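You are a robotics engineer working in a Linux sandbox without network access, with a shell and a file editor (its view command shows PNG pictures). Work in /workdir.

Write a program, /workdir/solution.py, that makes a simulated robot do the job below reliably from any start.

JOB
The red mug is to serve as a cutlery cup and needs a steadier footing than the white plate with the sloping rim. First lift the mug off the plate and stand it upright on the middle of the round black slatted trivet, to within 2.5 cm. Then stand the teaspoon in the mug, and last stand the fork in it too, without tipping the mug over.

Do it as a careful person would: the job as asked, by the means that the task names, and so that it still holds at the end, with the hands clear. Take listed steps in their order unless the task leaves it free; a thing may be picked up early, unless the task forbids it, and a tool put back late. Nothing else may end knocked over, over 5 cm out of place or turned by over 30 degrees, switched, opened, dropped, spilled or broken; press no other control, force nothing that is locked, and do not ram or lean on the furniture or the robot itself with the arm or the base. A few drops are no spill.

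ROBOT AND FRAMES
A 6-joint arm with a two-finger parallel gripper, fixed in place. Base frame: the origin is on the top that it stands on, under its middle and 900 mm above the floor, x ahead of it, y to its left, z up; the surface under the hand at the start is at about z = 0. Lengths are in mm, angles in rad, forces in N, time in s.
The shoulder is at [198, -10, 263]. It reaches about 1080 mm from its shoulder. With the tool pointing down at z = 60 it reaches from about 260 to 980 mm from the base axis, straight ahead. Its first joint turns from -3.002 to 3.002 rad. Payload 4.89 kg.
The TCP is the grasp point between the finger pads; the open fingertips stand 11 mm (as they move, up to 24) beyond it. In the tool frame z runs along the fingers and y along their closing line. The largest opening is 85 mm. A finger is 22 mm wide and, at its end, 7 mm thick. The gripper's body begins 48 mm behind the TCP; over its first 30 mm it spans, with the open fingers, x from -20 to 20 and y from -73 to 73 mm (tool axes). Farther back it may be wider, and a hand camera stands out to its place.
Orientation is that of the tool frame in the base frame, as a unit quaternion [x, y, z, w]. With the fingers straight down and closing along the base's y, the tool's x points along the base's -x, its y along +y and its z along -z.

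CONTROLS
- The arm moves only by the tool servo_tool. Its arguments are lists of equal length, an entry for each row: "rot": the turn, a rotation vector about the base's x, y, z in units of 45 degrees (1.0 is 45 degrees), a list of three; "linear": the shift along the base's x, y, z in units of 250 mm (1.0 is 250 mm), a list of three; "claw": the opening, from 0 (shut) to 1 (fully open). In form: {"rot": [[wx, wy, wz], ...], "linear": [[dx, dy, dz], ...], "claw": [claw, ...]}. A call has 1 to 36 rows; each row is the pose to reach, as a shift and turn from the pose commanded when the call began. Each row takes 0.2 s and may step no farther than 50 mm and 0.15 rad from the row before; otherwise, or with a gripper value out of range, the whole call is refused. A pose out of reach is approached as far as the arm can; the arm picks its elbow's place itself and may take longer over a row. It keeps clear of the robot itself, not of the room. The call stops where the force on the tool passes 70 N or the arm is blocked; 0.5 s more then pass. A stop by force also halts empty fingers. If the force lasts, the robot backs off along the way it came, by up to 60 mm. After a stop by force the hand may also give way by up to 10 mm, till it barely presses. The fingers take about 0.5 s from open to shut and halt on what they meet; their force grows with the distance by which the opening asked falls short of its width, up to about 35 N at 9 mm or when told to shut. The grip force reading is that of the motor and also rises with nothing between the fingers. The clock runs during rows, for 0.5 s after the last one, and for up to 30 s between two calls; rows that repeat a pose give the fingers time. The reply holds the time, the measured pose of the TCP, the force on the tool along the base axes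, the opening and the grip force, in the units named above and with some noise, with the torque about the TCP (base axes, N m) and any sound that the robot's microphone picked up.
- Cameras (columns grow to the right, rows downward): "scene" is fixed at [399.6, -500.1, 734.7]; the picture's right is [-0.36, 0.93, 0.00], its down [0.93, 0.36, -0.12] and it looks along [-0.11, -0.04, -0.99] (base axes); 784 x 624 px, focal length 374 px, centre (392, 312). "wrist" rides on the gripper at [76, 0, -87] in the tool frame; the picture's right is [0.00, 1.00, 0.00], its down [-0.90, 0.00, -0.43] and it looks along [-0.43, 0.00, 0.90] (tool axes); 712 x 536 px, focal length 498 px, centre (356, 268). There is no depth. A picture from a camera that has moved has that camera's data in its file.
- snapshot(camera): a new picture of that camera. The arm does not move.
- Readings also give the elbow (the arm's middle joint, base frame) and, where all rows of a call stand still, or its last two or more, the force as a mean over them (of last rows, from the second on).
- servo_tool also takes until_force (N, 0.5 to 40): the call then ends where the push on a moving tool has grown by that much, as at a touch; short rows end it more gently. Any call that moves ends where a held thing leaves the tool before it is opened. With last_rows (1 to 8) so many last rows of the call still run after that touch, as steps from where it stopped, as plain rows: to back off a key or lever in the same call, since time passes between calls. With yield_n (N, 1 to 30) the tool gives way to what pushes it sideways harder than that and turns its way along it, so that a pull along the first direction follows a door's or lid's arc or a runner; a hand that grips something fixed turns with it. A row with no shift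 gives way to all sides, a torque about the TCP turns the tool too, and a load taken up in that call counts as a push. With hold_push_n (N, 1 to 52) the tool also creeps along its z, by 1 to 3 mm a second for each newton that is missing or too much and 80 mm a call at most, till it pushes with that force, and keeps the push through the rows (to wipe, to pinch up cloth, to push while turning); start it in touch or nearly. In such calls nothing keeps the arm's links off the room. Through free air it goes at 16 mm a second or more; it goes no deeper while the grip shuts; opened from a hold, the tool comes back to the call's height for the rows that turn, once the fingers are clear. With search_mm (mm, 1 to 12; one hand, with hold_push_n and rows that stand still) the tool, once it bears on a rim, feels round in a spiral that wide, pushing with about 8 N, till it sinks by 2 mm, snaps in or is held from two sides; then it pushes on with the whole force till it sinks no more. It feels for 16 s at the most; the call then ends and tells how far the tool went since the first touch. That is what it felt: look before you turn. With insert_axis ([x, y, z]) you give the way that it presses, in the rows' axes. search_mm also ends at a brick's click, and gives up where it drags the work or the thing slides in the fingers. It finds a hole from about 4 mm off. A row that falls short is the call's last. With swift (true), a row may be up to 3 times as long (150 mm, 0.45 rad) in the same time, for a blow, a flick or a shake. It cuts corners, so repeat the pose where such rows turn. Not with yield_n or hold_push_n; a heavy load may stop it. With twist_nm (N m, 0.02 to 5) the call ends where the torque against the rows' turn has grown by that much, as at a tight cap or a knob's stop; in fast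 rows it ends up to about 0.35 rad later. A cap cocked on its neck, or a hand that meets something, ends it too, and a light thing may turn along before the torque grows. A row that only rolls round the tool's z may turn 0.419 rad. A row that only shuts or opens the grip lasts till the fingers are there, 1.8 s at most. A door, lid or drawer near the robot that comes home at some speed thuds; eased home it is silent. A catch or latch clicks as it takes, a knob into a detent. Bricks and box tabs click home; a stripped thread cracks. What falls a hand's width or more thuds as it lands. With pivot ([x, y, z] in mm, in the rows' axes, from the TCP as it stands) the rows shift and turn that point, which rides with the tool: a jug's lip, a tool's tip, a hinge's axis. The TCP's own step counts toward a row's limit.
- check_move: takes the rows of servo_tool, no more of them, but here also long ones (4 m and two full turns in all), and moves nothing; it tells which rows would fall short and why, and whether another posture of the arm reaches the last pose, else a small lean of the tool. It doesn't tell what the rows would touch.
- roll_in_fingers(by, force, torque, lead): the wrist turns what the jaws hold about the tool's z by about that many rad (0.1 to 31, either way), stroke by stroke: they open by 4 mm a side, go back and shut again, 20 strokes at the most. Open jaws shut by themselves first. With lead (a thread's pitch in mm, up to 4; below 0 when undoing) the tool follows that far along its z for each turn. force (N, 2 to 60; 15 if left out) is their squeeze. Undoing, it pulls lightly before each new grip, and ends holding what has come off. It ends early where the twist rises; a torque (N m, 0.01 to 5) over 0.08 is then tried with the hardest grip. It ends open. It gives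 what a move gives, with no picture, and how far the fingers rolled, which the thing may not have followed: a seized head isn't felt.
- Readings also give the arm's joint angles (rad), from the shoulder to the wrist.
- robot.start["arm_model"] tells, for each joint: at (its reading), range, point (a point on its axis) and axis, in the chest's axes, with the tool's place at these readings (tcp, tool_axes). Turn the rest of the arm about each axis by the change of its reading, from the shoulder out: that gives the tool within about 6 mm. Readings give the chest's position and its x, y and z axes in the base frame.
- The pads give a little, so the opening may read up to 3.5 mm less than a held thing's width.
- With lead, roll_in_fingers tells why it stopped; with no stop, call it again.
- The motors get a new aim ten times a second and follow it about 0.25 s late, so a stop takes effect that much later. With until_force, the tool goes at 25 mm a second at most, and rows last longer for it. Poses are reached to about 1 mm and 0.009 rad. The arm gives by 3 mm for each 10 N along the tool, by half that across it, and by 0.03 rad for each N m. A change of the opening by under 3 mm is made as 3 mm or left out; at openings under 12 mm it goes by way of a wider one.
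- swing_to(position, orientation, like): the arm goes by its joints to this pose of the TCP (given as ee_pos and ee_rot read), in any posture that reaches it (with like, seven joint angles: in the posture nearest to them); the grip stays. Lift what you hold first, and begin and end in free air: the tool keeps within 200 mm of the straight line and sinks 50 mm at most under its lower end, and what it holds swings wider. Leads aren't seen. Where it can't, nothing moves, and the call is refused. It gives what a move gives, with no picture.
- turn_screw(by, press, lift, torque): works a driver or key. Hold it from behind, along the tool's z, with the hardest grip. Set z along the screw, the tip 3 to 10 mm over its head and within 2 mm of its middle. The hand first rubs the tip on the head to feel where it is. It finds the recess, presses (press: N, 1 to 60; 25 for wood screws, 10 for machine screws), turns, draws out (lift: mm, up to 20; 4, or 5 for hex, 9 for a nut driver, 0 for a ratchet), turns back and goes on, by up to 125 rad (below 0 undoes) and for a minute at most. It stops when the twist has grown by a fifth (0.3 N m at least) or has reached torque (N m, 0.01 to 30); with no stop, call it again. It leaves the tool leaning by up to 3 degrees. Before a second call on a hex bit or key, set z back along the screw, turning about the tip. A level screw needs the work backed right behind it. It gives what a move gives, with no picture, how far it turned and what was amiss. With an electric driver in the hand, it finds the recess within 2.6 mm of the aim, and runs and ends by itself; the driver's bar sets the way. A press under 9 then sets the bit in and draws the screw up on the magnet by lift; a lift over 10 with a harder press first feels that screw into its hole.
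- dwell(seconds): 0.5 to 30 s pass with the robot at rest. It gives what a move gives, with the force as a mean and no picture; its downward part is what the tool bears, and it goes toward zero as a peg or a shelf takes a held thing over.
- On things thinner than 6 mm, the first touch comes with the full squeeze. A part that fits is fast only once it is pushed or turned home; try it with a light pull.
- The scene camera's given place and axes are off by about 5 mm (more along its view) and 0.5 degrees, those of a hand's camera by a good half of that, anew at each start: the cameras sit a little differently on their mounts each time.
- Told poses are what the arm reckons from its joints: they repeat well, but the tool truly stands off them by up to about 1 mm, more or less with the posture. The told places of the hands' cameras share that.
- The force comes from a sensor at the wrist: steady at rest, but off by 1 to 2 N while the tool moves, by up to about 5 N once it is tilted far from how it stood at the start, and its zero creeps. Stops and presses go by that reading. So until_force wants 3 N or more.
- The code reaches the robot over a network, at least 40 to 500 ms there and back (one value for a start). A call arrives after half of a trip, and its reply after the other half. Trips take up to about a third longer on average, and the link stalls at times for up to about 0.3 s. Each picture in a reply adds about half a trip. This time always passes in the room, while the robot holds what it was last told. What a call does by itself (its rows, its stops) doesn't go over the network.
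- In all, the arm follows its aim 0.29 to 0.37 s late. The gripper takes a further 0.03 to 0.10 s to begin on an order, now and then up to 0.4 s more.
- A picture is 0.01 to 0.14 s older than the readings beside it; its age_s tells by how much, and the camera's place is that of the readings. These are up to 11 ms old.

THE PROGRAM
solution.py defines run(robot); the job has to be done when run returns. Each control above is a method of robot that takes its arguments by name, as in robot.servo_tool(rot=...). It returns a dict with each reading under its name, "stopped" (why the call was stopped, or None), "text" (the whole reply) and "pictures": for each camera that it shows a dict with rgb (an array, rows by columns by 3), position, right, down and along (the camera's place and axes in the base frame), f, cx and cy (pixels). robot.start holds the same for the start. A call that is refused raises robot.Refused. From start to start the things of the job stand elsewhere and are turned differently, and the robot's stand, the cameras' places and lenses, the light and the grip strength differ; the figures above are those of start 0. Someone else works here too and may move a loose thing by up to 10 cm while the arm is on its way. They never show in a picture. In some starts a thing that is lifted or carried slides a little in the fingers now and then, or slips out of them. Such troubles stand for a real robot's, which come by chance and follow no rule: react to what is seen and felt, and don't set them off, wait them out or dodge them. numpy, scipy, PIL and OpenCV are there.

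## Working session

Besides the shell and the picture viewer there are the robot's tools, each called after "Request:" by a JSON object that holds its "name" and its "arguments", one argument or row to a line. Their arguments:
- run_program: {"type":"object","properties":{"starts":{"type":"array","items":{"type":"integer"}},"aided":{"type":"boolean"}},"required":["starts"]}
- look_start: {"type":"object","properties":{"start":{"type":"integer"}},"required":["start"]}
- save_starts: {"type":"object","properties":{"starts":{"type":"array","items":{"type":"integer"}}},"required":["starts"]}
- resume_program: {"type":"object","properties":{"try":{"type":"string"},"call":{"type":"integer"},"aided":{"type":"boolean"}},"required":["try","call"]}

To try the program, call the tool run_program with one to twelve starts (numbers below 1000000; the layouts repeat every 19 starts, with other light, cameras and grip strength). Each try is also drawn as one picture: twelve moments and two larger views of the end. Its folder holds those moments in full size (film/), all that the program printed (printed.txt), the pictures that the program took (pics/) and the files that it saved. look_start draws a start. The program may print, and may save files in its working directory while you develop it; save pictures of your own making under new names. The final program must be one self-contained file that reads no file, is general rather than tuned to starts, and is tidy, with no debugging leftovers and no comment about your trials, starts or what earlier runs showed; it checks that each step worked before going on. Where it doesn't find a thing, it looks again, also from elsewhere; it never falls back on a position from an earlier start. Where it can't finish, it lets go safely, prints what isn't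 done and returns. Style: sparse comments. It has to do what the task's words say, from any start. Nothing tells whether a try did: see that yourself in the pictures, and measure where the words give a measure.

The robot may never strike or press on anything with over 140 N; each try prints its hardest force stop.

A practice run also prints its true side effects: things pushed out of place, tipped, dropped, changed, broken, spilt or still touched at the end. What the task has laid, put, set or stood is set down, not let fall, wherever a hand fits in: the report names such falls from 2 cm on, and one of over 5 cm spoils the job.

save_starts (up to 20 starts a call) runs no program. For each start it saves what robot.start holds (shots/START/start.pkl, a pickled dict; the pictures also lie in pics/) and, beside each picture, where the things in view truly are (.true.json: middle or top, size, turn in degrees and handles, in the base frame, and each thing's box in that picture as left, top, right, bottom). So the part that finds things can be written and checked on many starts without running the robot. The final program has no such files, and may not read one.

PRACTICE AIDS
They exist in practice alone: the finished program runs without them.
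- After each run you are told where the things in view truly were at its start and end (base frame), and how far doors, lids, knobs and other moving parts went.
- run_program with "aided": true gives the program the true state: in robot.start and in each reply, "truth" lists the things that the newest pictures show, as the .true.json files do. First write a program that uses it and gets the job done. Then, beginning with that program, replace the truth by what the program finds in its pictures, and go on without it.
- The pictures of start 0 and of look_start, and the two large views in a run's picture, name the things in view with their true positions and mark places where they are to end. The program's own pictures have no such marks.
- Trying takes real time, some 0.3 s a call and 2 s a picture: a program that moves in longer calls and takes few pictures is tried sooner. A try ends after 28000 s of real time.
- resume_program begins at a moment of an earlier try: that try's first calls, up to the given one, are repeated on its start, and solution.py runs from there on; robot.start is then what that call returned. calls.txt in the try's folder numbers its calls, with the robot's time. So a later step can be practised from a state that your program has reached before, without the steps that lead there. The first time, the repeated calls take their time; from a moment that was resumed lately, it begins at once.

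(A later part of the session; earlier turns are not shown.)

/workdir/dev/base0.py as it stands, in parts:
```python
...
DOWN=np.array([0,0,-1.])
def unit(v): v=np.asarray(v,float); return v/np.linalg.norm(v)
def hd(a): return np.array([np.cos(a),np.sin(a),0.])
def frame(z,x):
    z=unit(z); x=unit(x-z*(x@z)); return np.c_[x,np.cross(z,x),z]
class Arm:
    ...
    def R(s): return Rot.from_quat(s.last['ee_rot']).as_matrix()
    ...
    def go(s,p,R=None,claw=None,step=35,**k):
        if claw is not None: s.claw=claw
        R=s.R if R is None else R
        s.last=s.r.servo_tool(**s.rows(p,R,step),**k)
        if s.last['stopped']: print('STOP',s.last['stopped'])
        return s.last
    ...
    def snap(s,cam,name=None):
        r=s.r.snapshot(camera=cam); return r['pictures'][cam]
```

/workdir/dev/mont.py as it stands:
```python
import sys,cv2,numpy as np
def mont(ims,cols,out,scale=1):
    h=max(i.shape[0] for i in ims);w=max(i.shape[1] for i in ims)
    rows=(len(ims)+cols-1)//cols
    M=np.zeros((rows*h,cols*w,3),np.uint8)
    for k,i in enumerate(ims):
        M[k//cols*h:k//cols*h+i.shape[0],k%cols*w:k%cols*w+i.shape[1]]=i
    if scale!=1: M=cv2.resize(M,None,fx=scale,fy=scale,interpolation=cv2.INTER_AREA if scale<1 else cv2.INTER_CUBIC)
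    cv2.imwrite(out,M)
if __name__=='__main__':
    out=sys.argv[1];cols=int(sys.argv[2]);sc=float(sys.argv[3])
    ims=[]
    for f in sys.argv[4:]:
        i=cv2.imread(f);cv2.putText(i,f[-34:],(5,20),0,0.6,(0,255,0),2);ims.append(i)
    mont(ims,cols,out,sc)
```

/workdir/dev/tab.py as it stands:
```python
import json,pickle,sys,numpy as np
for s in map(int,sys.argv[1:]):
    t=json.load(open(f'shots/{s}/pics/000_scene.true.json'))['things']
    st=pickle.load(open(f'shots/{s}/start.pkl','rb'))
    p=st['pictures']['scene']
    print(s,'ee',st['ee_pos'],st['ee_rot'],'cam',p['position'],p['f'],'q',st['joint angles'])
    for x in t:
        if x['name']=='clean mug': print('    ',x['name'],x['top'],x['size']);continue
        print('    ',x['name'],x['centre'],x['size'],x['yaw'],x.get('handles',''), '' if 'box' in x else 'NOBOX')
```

```bash
cd /workdir; d=runs/002_start7; ls $d $d/pics $d/film; cut -c1-420 $d/printed.txt | head -60; head -12 $d/calls.txt | cut -c1-200
```

```text
runs/002_start7:
calls.txt
film
film.png
pics
printed.txt
solution.py

runs/002_start7/film:
00_0s.png
01_8s.png
02_14s.png
03_14s.png
04_20s.png
05_26s.png
06_32s.png
07_37s.png
08_43s.png
09_43s.png
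10_45s.png
11_45s.png

runs/002_start7/pics:
000_scene.json
000_scene.png
000_wrist.json
000_wrist.png
030_wrist.json
030_wrist.png
033_wrist.json
033_wrist.png
036_wrist.json
036_wrist.png
041_wrist.json
041_wrist.png
043_scene.json
043_scene.png
[{'name': 'mug', 'centre': [602.0, -183.0, 54.0], 'size': [116.0, 78.0, 95.0], 'yaw': 179.0, 'tilt': 0, 'foot_top_z': [6.0, 101.0], 'handles': [[549.0, -183.0, 62.0]]}, {'name': 'trivet', 'centre': [620.0, 30.0, 9.0], 'size': [180.0, 180.0, 18.0], 'yaw': 180.0, 'tilt': 0, 'foot_top_z': [0.0, 18.0]}, {'name': 'teaspoon', 'centre': [450.0, 50.0, 7.0], 'size': [140.0, 29.0, 14.0], 'yaw': -90.0, 'tilt': 0, 'foot_top_z': 
clock: 1.8
ee_pos: [519.6, -59.9, 200.0]
ee_rot: [0.0, 1.0, 0.0, 0.001]
force: [0.0, -0.1, 0.0]
torque: [0.03, -0.01, 0.0]
gripper_width: 85.0
grasp_force: 0.2
joint angles: [-0.424, 0.087, 0.0, 2.157, 2.244, 1.571, -0.422]
elbow: [97.0, -8.9, 686.0]
joints allow a turn about the tool's z of: [3.491, -2.618]
chest position: [0.0, -0.1, 262.8]
chest axes: [[1.0, 0.0, 0.0], [0.0, 1.0, 0.0], [0.0, 0.0, 1.0]]
dict_keys(['stopped', 'text', 'clock', 'ee_pos', 'ee_rot', 'force', 'torque', 'gripper_width', 'grasp_force', 'joint angles', 'elbow', "joints allow a turn about the tool's z of", 'chest position', 'chest axes', 'truth', 'pictures']) dict_keys([])
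STOP stopped in row 14: the force on the tool changed by as much as was asked; the commanded pose now lies on the row's line, as far along as the tool got
1 (85.0, 0.0) [520.4, -60.3, 10.3] [-0.1, 0.3, 1.0] 8.2
clock: 8.2
ee_pos: [520.4, -60.3, 10.3]
ee_rot: [0.0, 1.0, 0.001, 0.0]
force: [-0.1, 0.3, 1.0]
torque: [-0.02, -0.01, 0.01]
gripper_width: 85.0
grasp_force: 0.1
joint angles: [-0.424, 0.552, 0.0, 2.274, 2.824, 1.569, -0.424]
elbow: [265.9, -84.8, 625.0]
joints allow a turn about the tool's z of: [3.491, -2.618]
chest position: [0.0, -0.1, 262.8]
chest axes: [[1.0, 0.0, 0.0], [0.0, 1.0, 0.0], [0.0, 0.0, 1.0]]
stopped in row 14: the force on the tool changed by as much as was asked; the commanded pose now lies on the row's line, as far along as the tool got
STOP stopped in row 7: the force on the tool changed by as much as was asked; the commanded pose now lies on the row's line, as far along as the tool got
0.6 (51.1, 0.0) [519.9, -60.0, 20.1] [-0.1, -0.1, 1.5] 12.9
STOP stopped in row 7: the force on the tool changed by as much as was asked; the commanded pose now lies on the row's line, as far along as the tool got
0.4 (33.9, 0.0) [519.9, -60.0, 22.5] [-0.1, 0.0, 1.4] 17.2
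STOP stopped in row 7: the force on the tool changed by as much as was asked; the commanded pose now lies on the row's line, as far along as the tool got
0.25 (21.1, 0.0) [519.8, -60.1, 23.5] [0.2, -0.2, 1.1] 21.6
STOP stopped in row 6: the force on the tool changed by as much as was asked; the commanded pose now lies on the row's line, as far along as the tool got
0.15 (13.3, 0.0) [519.7, -59.9, 23.6] [-0.1, 0.0, 0.7] 25.8
STOP stopped in row 7: the force on the tool changed by as much as was asked; the commanded pose now lies on the row's line, as far along as the tool got
0 (0.0, 18.1) [519.7, -60.0, 23.6] [0.1, -0.1, 1.0] 30.6
{'stopped': None, 'text': "would fall short: row 12, 13, 14, 15, 16, 17 (row 12: the arm would meet the robot's body; short by 4.0 mm and 0.0 rad; no clear posture reaches the last pose from here; it does with the tool turned by [-0.192, 0.192, 0.0] rad about the base axes)", 'would fall short': "row 12, 13, 14, 15, 16, 17 (row 12: the arm would meet the robot's body; short by 4.0 mm and 0.0 rad; no clear posture rea
{'stopped': None, 'text': "would fall short: row 2 (row 2: the arm would meet the robot's body; short by 12.0 mm and 0.0 rad; no clear posture reaches the last pose from here; it does with the tool turned by [-0.192, 0.192, 0.0] rad about the base axes)", 'would fall short': "row 2 (row 2: the arm would meet the robot's body; short by 12.0 mm and 0.0 rad; no clear posture reaches the last pose from here; it does with
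1 1.8 s servo_tool
2 3.5 s servo_tool
3 4.8 s servo_tool
4 8.2 s servo_tool
5 9.1 s servo_tool
6 10.9 s servo_tool
7 12.9 s servo_tool
8 13.8 s servo_tool
9 15.3 s servo_tool
10 17.2 s servo_tool
11 18.1 s servo_tool
12 19.7 s servo_tool
```

```bash
cd /workdir; d=runs/002_start7; python3 dev/mont.py dev/a.png 2 1 $d/pics/0{30,33,36,41}_wrist.png
```

```text
(no output)
```

View /workdir/dev/a.png

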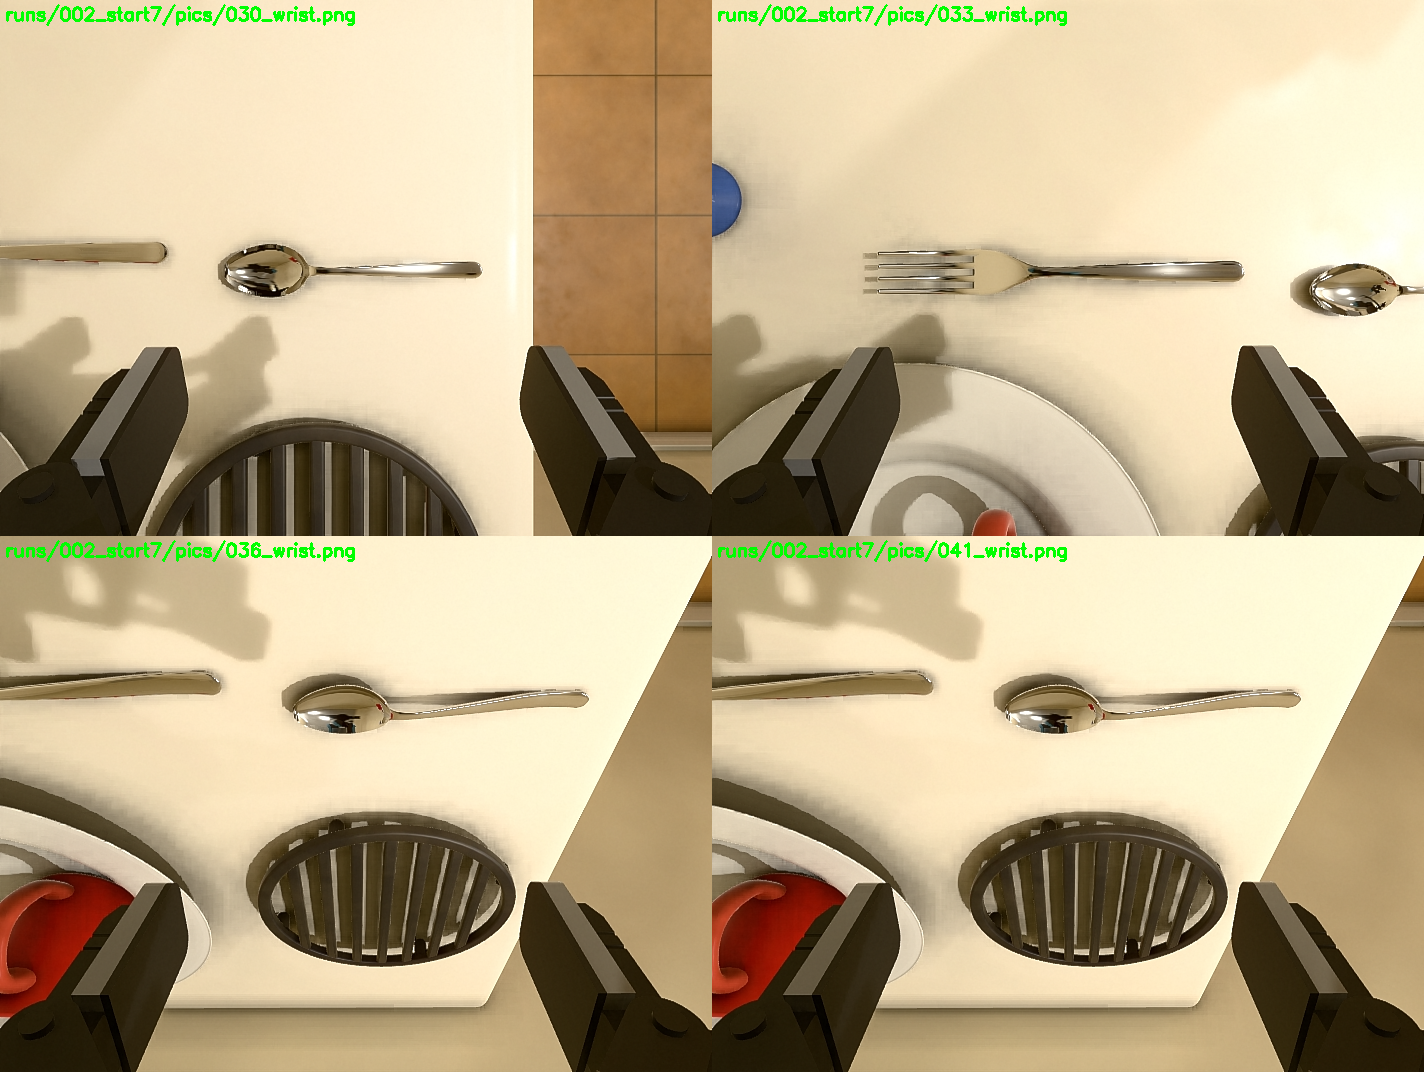

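View /workdir/runs/002_start7/film.png

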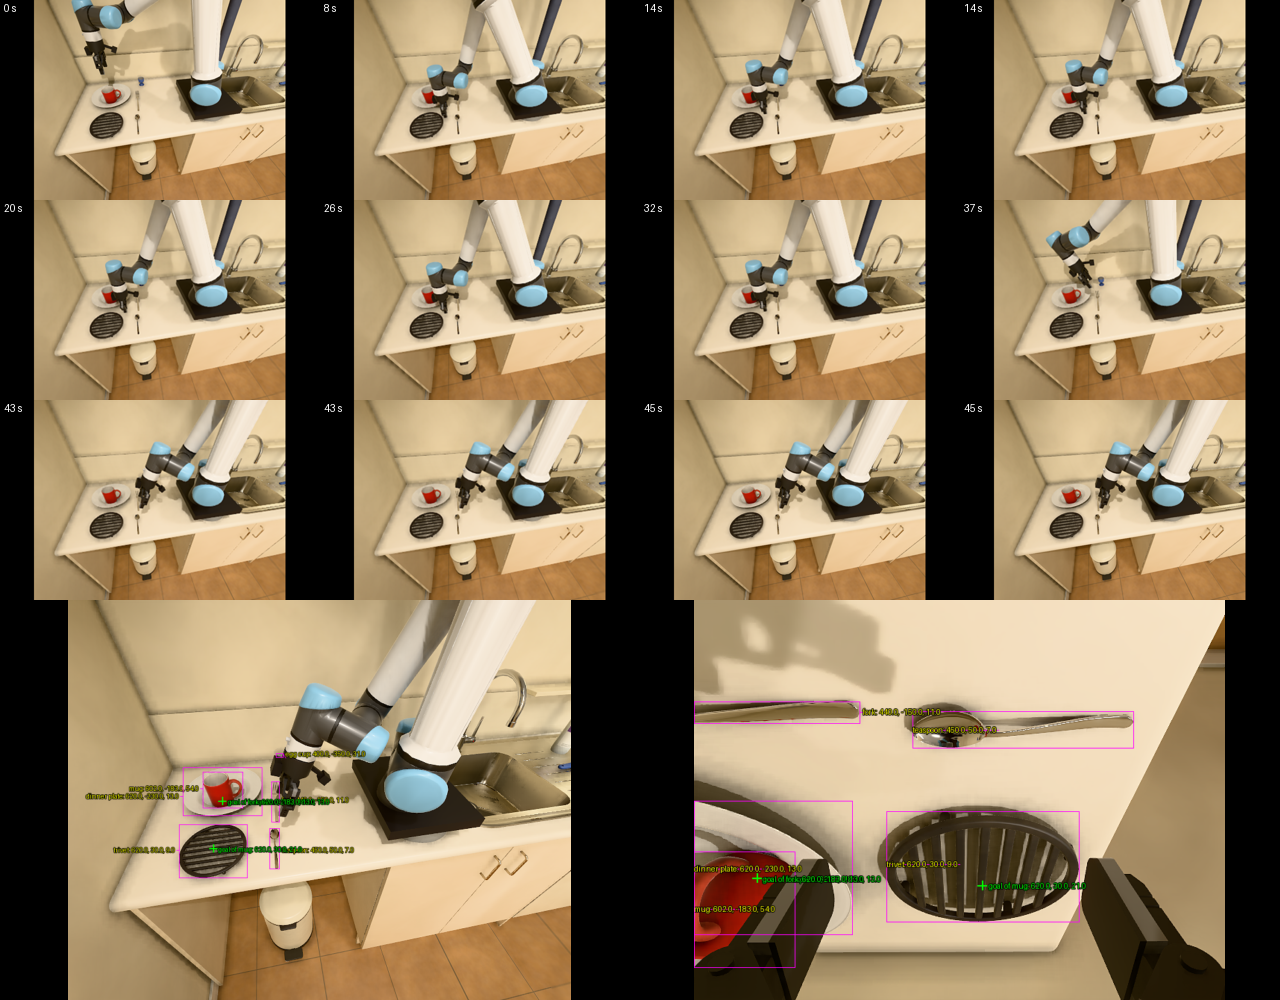

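```bash
cd /workdir; cat > dev/geo.py <<'E'
import numpy as np,cv2,pickle,json
def load(png):
    c=json.load(open(png[:-4]+'.json')); c={k:(np.array(v,float) if isinstance(v,list) else v) for k,v in c.items()}
    c['rgb']=cv2.imread(png)[:,:,::-1].copy(); return c
def proj(c,P):
    d=np.asarray(P,float)-c['position']; z=d@c['along']
    return np.stack([c['cx']+c['f']*(d@c['right'])/z,c['cy']+c['f']*(d@c['down'])/z],-1)
def ray(c,u,v): return c['along']+c['right']*(u-c['cx'])/c['f']+c['down']*(v-c['cy'])/c['f']
def onz(c,u,v,z):
    r=ray(c,u,v); return c['position']+r*(z-c['position'][2])/r[2]
def ortho(c,x0,x1,y0,y1,z,res):
    X,Y=np.meshgrid(np.arange(x0,x1,res),np.arange(y1,y0,-res))
    uv=proj(c,np.stack([X,Y,np.full_like(X,z,dtype=float)],-1)).astype(np.float32)
    return cv2.remap(c['rgb'],uv[...,0],uv[...,1],cv2.INTER_CUBIC)
E
cat > dev/t1.py <<'E'
from geo import *; from mont import mont
ims=[]
for s in (7,2,16,18,0,4):
    c=load(f'../shots/{s}/pics/000_scene.png')
    im=ortho(c,-300,300,-300,300,100,1.)[:,:,::-1].copy()
    im=(255*(im/255.)**.6).astype(np.uint8)
    for k in range(0,600,100):
        cv2.line(im,(k,0),(k,600),(0,255,0),1);cv2.line(im,(0,k),(600,k),(0,255,0),1)
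    ims.append(im)
mont(ims,3,'a.png',.8)
E
cd dev; python3 t1.py; cd ..; cat dev/base0.py > solution.py; cat >> solution.py <<'E'
import re
def run(robot):
    a=Arm(robot)
    R0=a.R
    a.go([520,0,200],R0)
    def chk(p,R,via=None):
        ps=[(np.array(via),R)] if via is not None else []
        ps.append((np.array(p,float),R))
        r=robot.check_move(rot=[(Rot.from_matrix(q@a.R.T).as_rotvec()/(np.pi/4)).tolist() for _,q in ps],linear=[((x-a.p)/250).tolist() for x,_ in ps],claw=[.3]*len(ps))
        return r['text']
    for yaw in (0,90,-90,170):
      for az in (0,-45,-90):
        d=hd(np.radians(az)); R=frame(DOWN,hd(np.radians(az+yaw)))
        for z in (25,120):
            print(yaw,az,z,chk(np.array([60,0,z])+d*150,R,np.array([60,0,z])+d*450))
    for tilt in (15,30,45):
      for td in (0,90,-90,45,-45):
        z=DOWN*np.cos(np.radians(tilt))-hd(np.radians(td))*np.sin(np.radians(tilt))
        print('tilt',tilt,td,chk([210,0,25],frame(z,hd(np.radians(td))),[510,0,25]))
    print(chk([500,0,100],R0))
E
```

```text
(no output)
```

View /workdir/dev/a.png

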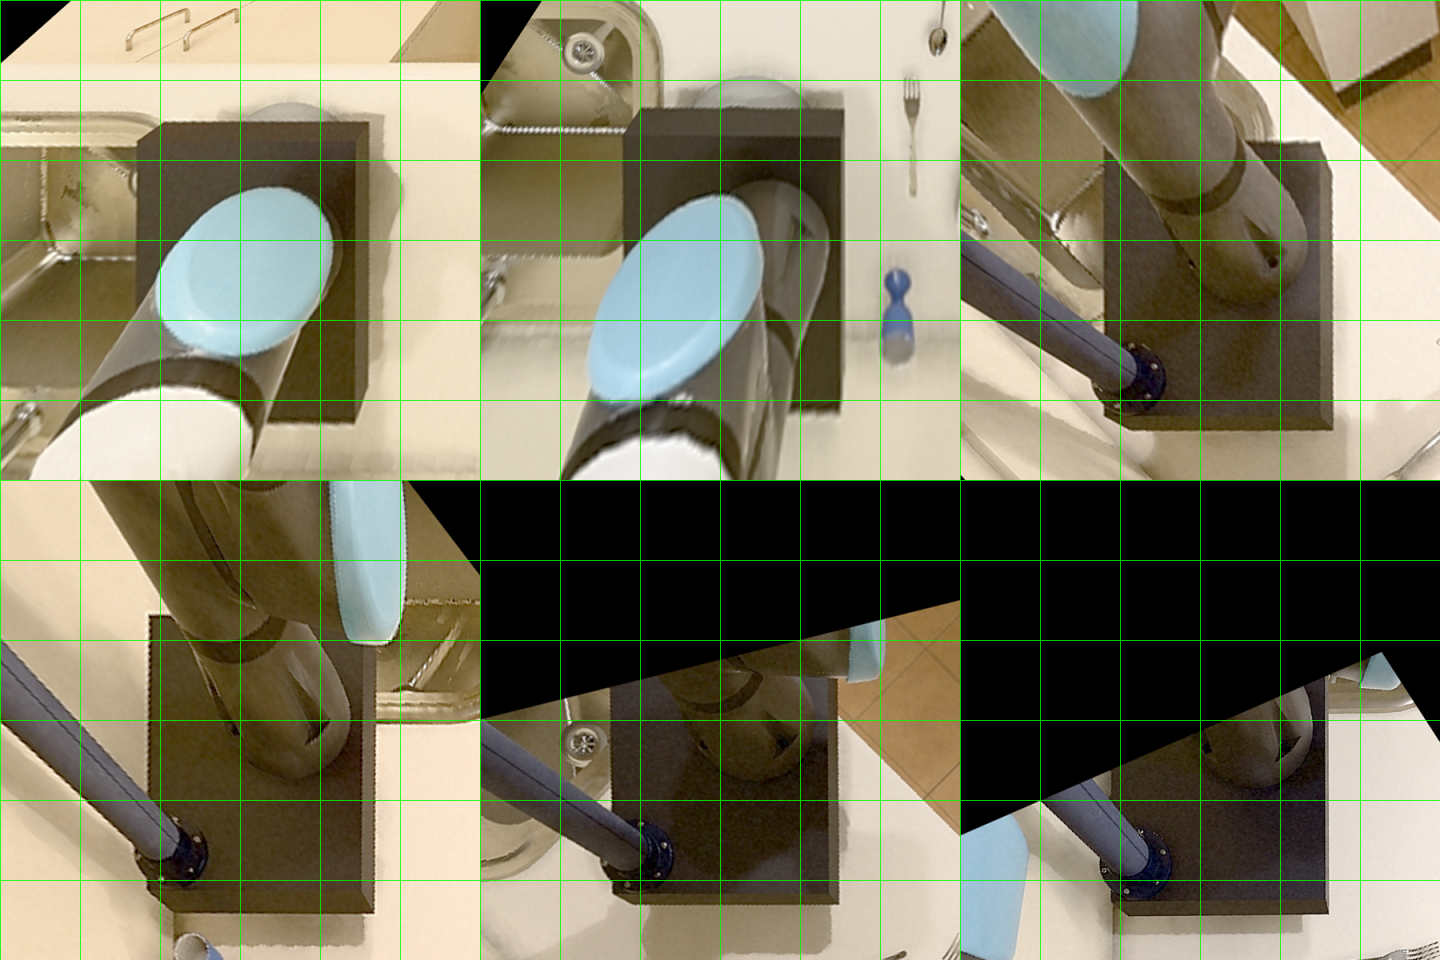

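Request:
{"name": "run_program", "arguments": {
  "starts": [7]
}}

```text
start 7: the program ran to its end; ended at 5 s after 41 calls; force stops 0; side effects: none; picture: runs/003_start7/film.png
truly, at the start (base frame, mm): mug middle [602.0, -183.0, 54.0], turned 179.0 degrees; trivet middle [620.0, 30.0, 9.0], turned 180.0 degrees; teaspoon middle [450.0, 50.0, 7.0], turned -90.0 degrees; clean mug top [620.0, -183.0, 13.0], turned 179.0 degrees; fork middle [440.0, -150.0, 11.0], turned -90.0 degrees; dinner plate middle [620.0, -230.0, 13.0], turned 180.0 degrees; egg cup middle [400.0, -350.0, 31.0], turned 180.0 degrees
truly, at the end (base frame, mm): mug middle [602.0, -183.0, 54.0], turned 179.0 degrees; trivet middle [620.0, 30.0, 9.0], turned 180.0 degrees; teaspoon middle [450.0, 50.0, 7.0], turned -90.0 degrees; clean mug top [620.0, -183.0, 13.0], turned 179.0 degrees; fork middle [440.0, -150.0, 11.0], turned -90.0 degrees; dinner plate middle [620.0, -230.0, 13.0], turned 180.0 degrees; egg cup middle [400.0, -350.0, 31.0], turned 180.0 degrees
 base axes)
tilt 15 -90 would fall short: row 2 (row 2: the arm would meet the robot's body; short by 122.0 mm and 0.0 rad; no clear posture reaches the last pose from here; it does with the tool turned by [-0.367, 0.349, 0.087] rad about the base axes)
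tilt 15 45 would fall short: row 2 (row 2: the arm would meet the robot's body; short by 84.0 mm and 0.0 rad; another posture of the arm reaches the last pose)
tilt 15 -45 would fall short: row 2 (row 2: the arm would meet the robot's body; short by 81.0 mm and 0.0 rad; another posture of the arm reaches the last pose)
tilt 30 0 would fall short: row 1, 2 (row 1: joint 6 at its end (1 is at the shoulder); short by 17.0 mm and 0.332 rad; no clear posture reaches the last pose from here; it does with the tool turned by [0.227, 0.0, -0.122] rad about the base axes)
tilt 30 90 would fall short: row 2 (row 2: the arm would meet the robot's body; short by 108.0 mm and 0.0 rad; no clear posture reaches the last pose from here; it does with the tool turned by [0.0, 0.454, -0.262] rad about the base axes)
tilt 30 -90 would fall short: row 2 (row 2: the arm would meet the robot's body; short by 98.0 mm and 0.0 rad; no clear posture reaches the last pose from here; it does with the tool turned by [-0.367, 0.314, 0.192] rad about the base axes)
tilt 30 45 would fall short: row 2 (row 2: the arm would meet the robot's body; short by 29.0 mm and 0.0 rad; another posture of the arm reaches the last pose)
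tilt 30 -45 would fall short: row 2 (row 2: joint 6 at its end (1 is at the shoulder); short by 71.0 mm and 0.0 rad; another posture of the arm reaches the last pose)
tilt 45 0 would fall short: row 1, 2 (row 1: joint 6 at its end (1 is at the shoulder); short by 15.0 mm and 0.297 rad; another posture of the arm reaches the last pose)
tilt 45 90 would fall short: row 2 (row 2: the arm would meet the robot's body; short by 69.0 mm and 0.0 rad; no clear posture reaches the last pose from here; it does with the tool turned by [0.0, 0.367, -0.367] rad about the base axes)
tilt 45 -90 would fall short: row 2 (row 2: the arm would meet the robot's body; short by 50.0 mm and 0.0 rad; no clear posture reaches the last pose from here; it does with the tool turned by [0.0, 0.367, 0.367] rad about the base axes)
tilt 45 45 every row is in reach
tilt 45 -45 would fall short: row 2 (row 2: joint 6 at its end (1 is at the shoulder); short by 87.0 mm and 0.017 rad; another posture of the arm reaches the last pose)
every row is in reach
```

```bash
cd /workdir; sed -e 's/would fall short: //; s/(1 is at the shoulder)//; s/no clear posture reaches the last pose from here/NO/; s/rad about the base axes//; s/another posture of the arm reaches the last pose/OTHER/; s/it does with the tool turned by//' runs/003_start7/printed.txt | head -28
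```

```text
0 0 25 row 2 (row 2: the arm would meet the robot's body; short by 134.0 mm and 0.0 rad; NO;  [-0.192, 0.192, 0.0] )
0 0 120 row 2 (row 2: the arm would meet the robot's body; short by 106.0 mm and 0.0 rad; NO;  [-0.192, 0.192, 0.0] )
0 -45 25 row 1, 2 (row 1: joint 6 at its end ; short by 49.0 mm and 0.279 rad; NO)
0 -45 120 row 1, 2 (row 1: joint 6 at its end ; short by 45.0 mm and 0.279 rad; NO;  [0.0, 0.262, 0.0] )
0 -90 25 row 1, 2 (row 1: joint 6 at its end ; short by 102.0 mm and 0.244 rad; NO)
0 -90 120 row 1, 2 (row 1: joint 6 at its end ; short by 100.0 mm and 0.244 rad; NO)
90 0 25 row 2 (row 2: the arm would meet the robot's body; short by 134.0 mm and 0.0 rad; NO)
90 0 120 row 2 (row 2: the arm would meet the robot's body; short by 106.0 mm and 0.0 rad; NO)
90 -45 25 row 2 (row 2: the arm would meet the robot's body; short by 134.0 mm and 0.0 rad; NO)
90 -45 120 row 2 (row 2: the arm would meet the robot's body; short by 106.0 mm and 0.0 rad; NO;  [0.367, 0.367, 0.0] )
90 -90 25 row 2 (row 2: the arm would meet the robot's body; short by 272.0 mm and 0.0 rad; NO)
90 -90 120 row 2 (row 2: the arm would meet the robot's body; short by 262.0 mm and 0.0 rad; NO)
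-90 0 25 row 2 (row 2: the arm would meet the robot's body; short by 134.0 mm and 0.0 rad; NO)
-90 0 120 row 2 (row 2: the arm would meet the robot's body; short by 105.0 mm and 0.0 rad; NO)
-90 -45 25 row 2 (row 2: the arm would meet the robot's body; short by 134.0 mm and 0.0 rad; NO)
-90 -45 120 row 2 (row 2: the arm would meet the robot's body; short by 105.0 mm and 0.0 rad; NO;  [0.367, 0.367, 0.0] )
-90 -90 25 row 2 (row 2: the arm would meet the robot's body; short by 270.0 mm and 0.0 rad; NO)
-90 -90 120 row 2 (row 2: the arm would meet the robot's body; short by 260.0 mm and 0.0 rad; NO)
170 0 25 row 2 (row 2: the arm would meet the robot's body; short by 134.0 mm and 0.0 rad; NO)
170 0 120 row 2 (row 2: the arm would meet the robot's body; short by 105.0 mm and 0.0 rad; NO;  [-0.297, 0.436, 0.0] )
170 -45 25 row 2 (row 2: the arm would meet the robot's body; short by 134.0 mm and 0.0 rad; NO)
170 -45 120 row 2 (row 2: the arm would meet the robot's body; short by 105.0 mm and 0.0 rad; NO;  [0.087, 0.524, 0.0] )
170 -90 25 row 2 (row 2: the arm would meet the robot's body; short by 272.0 mm and 0.0 rad; NO)
170 -90 120 row 2 (row 2: the arm would meet the robot's body; short by 261.0 mm and 0.0 rad; NO)
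tilt 15 0 row 1, 2 (row 1: joint 6 at its end ; short by 20.0 mm and 0.349 rad; OTHER)
tilt 15 90 row 2 (row 2: the arm would meet the robot's body; short by 130.0 mm and 0.0 rad; NO;  [0.0, 0.506, -0.14] )
tilt 15 -90 row 2 (row 2: the arm would meet the robot's body; short by 122.0 mm and 0.0 rad; NO;  [-0.367, 0.349, 0.087] )
tilt 15 45 row 2 (row 2: the arm would meet the robot's body; short by 84.0 mm and 0.0 rad; OTHER)
```

```bash
cd /workdir/dev; cat > t1.py <<'E'
from geo import *; from mont import mont
import sys
ims=[]
for s in map(int,sys.argv[1:]):
    c=load(f'../shots/{s}/pics/000_scene.png')
    im=ortho(c,-300,1000,-900,400,0,2.8)[:,:,::-1].copy()
    for k in range(0,1300,100):
        p=int(k/2.8); cv2.line(im,(p,0),(p,6),(0,255,0),1);cv2.line(im,(0,p),(6,p),(0,255,0),1)
    cv2.putText(im,str(s),(10,30),0,.8,(0,255,0),2)
    ims.append(im)
mont(ims,4,'a.png',1)
E
python3 t1.py 0 1 2 3 4 5 6 11 13 15 16 18; python3 -c "
import pickle
for s in range(19):
    d=pickle.load(open(f'../shots/{s}/start.pkl','rb')); print(s,d['chest position'],d['arm_model']['point'][0],d['pictures']['wrist']['f'],d['pictures']['wrist']['rgb'].shape,d['pictures']['scene']['rgb'].shape,d['gripper_width'])
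" | head -8
```

```text
0 [0.1, 0.1, 263.2] [60.0, 0.0, 0.0] 497.5 (536, 712, 3) (624, 784, 3) 85.1
1 [-0.1, 0.0, 263.0] [60.0, 0.0, 0.0] 497.5 (536, 712, 3) (624, 784, 3) 85.1
2 [0.0, 0.2, 263.0] [60.0, 0.0, 0.0] 497.5 (536, 712, 3) (624, 784, 3) 85.2
3 [-0.0, -0.1, 263.1] [60.0, 0.0, 0.0] 497.5 (536, 712, 3) (624, 784, 3) 85.3
4 [0.0, -0.2, 263.2] [60.0, 0.0, 0.0] 497.5 (536, 712, 3) (624, 784, 3) 85.1
5 [-0.0, 0.1, 262.9] [60.0, 0.0, 0.0] 497.5 (536, 712, 3) (624, 784, 3) 85.1
6 [-0.3, 0.1, 263.0] [60.0, 0.0, 0.0] 497.5 (536, 712, 3) (624, 784, 3) 85.1
7 [0.0, -0.1, 262.8] [60.0, 0.0, 0.0] 497.5 (536, 712, 3) (624, 784, 3) 85.0
```

View /workdir/dev/a.png

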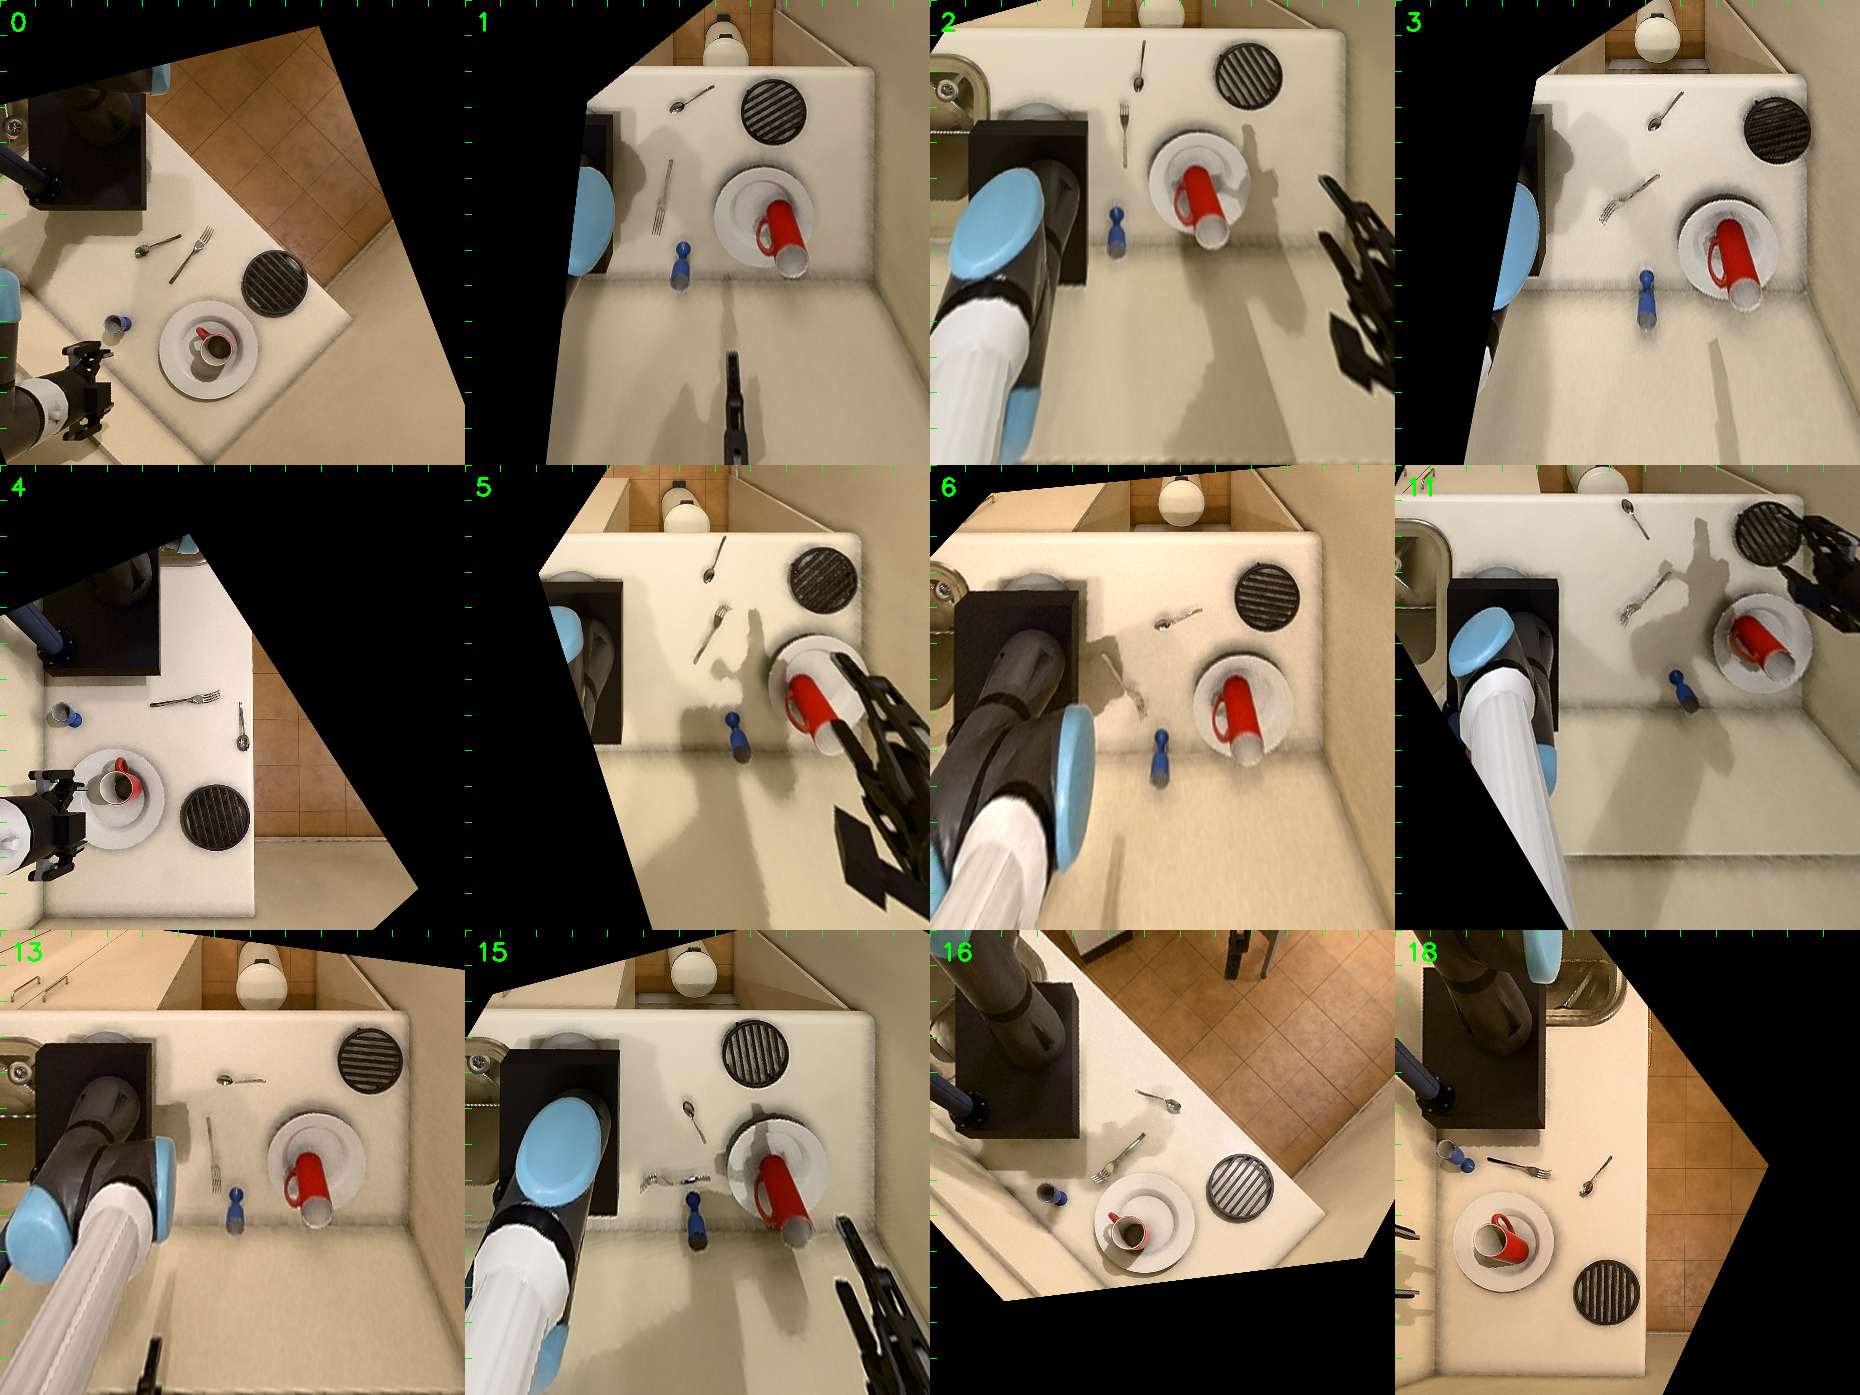

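```bash
cd /workdir/dev; cat > t2.py <<'E'
from geo import *; from mont import mont
from scipy.spatial.transform import Rotation as Rot
ims=[]
for s,ax in ((7,0),(16,0),(1,0),(4,1),(18,1),(0,1)):
    c=load(f'../shots/{s}/pics/000_scene.png'); st=pickle.load(open(f'../shots/{s}/start.pkl','rb'))
    R=Rot.from_quat(st['ee_rot']).as_matrix(); p=np.array(st['ee_pos'])
    A,Z=np.meshgrid(np.arange(-150,150,.6),np.arange(-330,40,.6))
    L=np.zeros(A.shape+(3,)); L[...,ax]=A; L[...,2]=Z
    uv=proj(c,L@R.T+p).astype(np.float32)
    im=cv2.remap(c['rgb'],uv[...,0],uv[...,1],cv2.INTER_CUBIC)[:,:,::-1]
    im=(255*(im/255.)**.6).astype(np.uint8)
    for k in range(-150,150,50): cv2.line(im,(int((k+150)/.6),0),(int((k+150)/.6),700),(0,255,0),1)
    for k in range(-300,40,50): cv2.line(im,(0,int((k+330)/.6)),(700,int((k+330)/.6)),(0,255,0),1)
    ims.append(im)
mont(ims,3,'a.png',.9)
E
python3 t2.py; cd ..;  cat dev/base0.py > solution.py; cat >> solution.py <<'E'
def run(robot):
    a=Arm(robot)
    T={t['name']:t for t in robot.start['truth']}
    def view(c,dirn,el,dist):
        along=-dirn*np.cos(el)+DOWN*np.sin(el); up=np.array([0,0,1.])
        ang=np.radians(25.5)
        dn=unit(up-along*(up@along))
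        z=along*np.cos(ang)-dn*np.sin(ang); x=-along*np.sin(ang)-dn*np.cos(ang)
        R=frame(z,x); p=c-along*dist-R@np.array([76,0,-87.])
        a.go(a.p*[1,1,0]+[0,0,200]); a.go(p*[1,1,0]+[0,0,200],R); a.go(p,R); a.snap('wrist'); print(p,a.p)
    for nm in ('teaspoon','fork'):
        c=np.array(T[nm]['centre']); u=hd(np.radians(T[nm]['yaw'])); n=np.cross(DOWN,u)
        print(nm,c,u,n)
        if n[1]>0:n=-n
        if nm=='teaspoon' and n[0]<0: n=-n
        for el,dist in ((89.9,185),(45,185),(25,200)):
            view(c,n,np.radians(el),dist)
E
python3 dev/tab.py 5 9 | grep -E "fork|teas"
```

```text
     teaspoon [395.0, 145.0, 7.0] [140.0, 29.0, 14.0] -115.0 [[403.0, 163.0, 7.0]] 
     fork [382.0, -59.0, 11.0] [195.0, 25.0, 22.0] 62.0 [[369.0, -83.0, 7.0]] 
     teaspoon [412.0, 168.0, 7.0] [140.0, 29.0, 14.0] -162.0 [[430.0, 174.0, 7.0]] 
     fork [317.0, 26.0, 11.0] [195.0, 25.0, 22.0] -12.0 [[290.0, 31.0, 7.0]] 
```

View /workdir/dev/a.png

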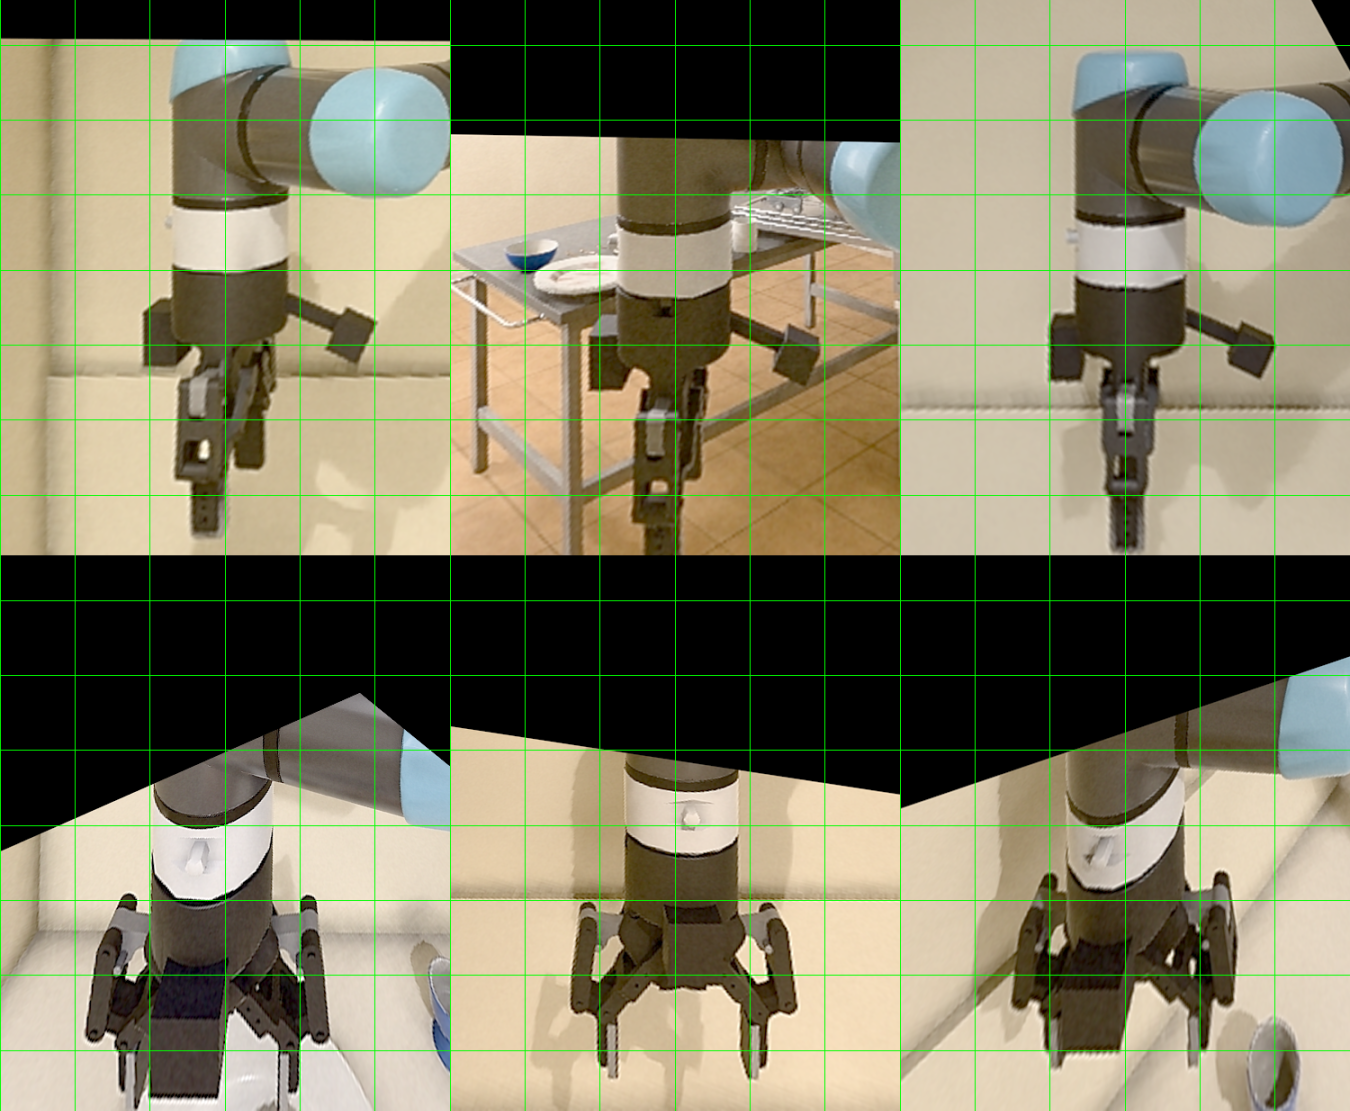

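```bash
cd /workdir; sed -i 's/if n\[1\]>0:n=-n/if n[1]<0:n=-n/; /nm==.teaspoon. and/d' solution.py
```

```text
(no output)
```

Request:
{"name": "run_program", "arguments": {
  "starts": [9],
  "aided": true
}}

```text
start 9: the program ran to its end; ended at 41 s after 24 calls; force stops 0; side effects: none; picture: runs/004_start9/film.png
truly, at the start (base frame, mm): mug middle [530.0, -144.0, 54.0], turned -180.0 degrees; trivet middle [661.0, 160.0, 9.0], turned 116.0 degrees; teaspoon middle [412.0, 168.0, 7.0], turned -162.0 degrees; clean mug top [548.0, -144.0, 13.0], turned -180.0 degrees; fork middle [317.0, 26.0, 11.0], turned -12.0 degrees; dinner plate middle [565.0, -130.0, 13.0], turned 180.0 degrees; egg cup middle [345.0, -250.0, 31.0], turned 180.0 degrees
truly, at the end (base frame, mm): mug middle [530.0, -144.0, 54.0], turned -180.0 degrees; trivet middle [661.0, 160.0, 9.0], turned 116.0 degrees; teaspoon middle [412.0, 168.0, 7.0], turned -162.0 degrees; fork middle [317.0, 26.0, 11.0], turned -12.0 degrees; dinner plate middle [565.0, -130.0, 13.0], turned 180.0 degrees; egg cup middle [345.0, -250.0, 31.0], turned 180.0 degrees
teaspoon [412. 168.   7.] [-0.95105652 -0.30901699  0.        ] [-0.30901699  0.95105652  0.        ]
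[421.58361818 138.5046561   80.81047761] [421.6 138.6  81.2]
[402.68845134 196.65800002  81.1742661 ] [402.6 196.5  81.6]
[391.2095579  231.98640137  72.73425833] [391.8 231.8  72.2]
fork [317.  26.  11.] [ 0.9781476  -0.20791169  0.        ] [-0.20791169 -0.9781476  -0.        ]
[310.55198485  -4.3355262   84.81047761] [310.3  -4.8 106.1]
[323.26496232  55.47433037  85.1742661 ] [323.1  54.8  85.3]
[330.98814967  91.80907013  76.73425833] [331.   91.4  77.1]
```

```bash
cd /workdir/dev; cat > t3.py <<'E'
from geo import *; from mont import mont
import glob
fs=sorted(glob.glob('../runs/004_start9/pics/*wrist.png'))[1:]
ims=[]
for i,f in enumerate(fs):
    c=load(f); cen,yaw=(((412,168),-162),((317,26),-12))[i//3]
    u=np.array([np.cos(np.radians(yaw)),np.sin(np.radians(yaw)),0]); n=np.cross([0,0,1],u)
    res=.14
    if i%3==0:
        S,N=np.meshgrid(np.arange(-110,110,res),np.arange(20,-20,-res))
        P=np.r_[cen,6]+S[...,None]*u+N[...,None]*n
    else:
        S,N=np.meshgrid(np.arange(-110,110,res),np.arange(30,-10,-res))
        P=np.r_[cen,0]+S[...,None]*u+N[...,None]*[0,0,1]
    uv=proj(c,P).astype(np.float32)
    im=cv2.remap(c['rgb'],uv[...,0],uv[...,1],cv2.INTER_CUBIC)[:,:,::-1].copy()
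    for k in range(0,220,10): im[::4,int(k/res)]=(0,200,0) if k!=110 else (0,0,255)
    for k in range(0,40,10): im[int(k/res),::4]=(0,200,0)
    if i%3!=1: ims.append(im)
mont(ims,1,'a.png',1)
E
python3 t3.py
```

```text
(no output)
```

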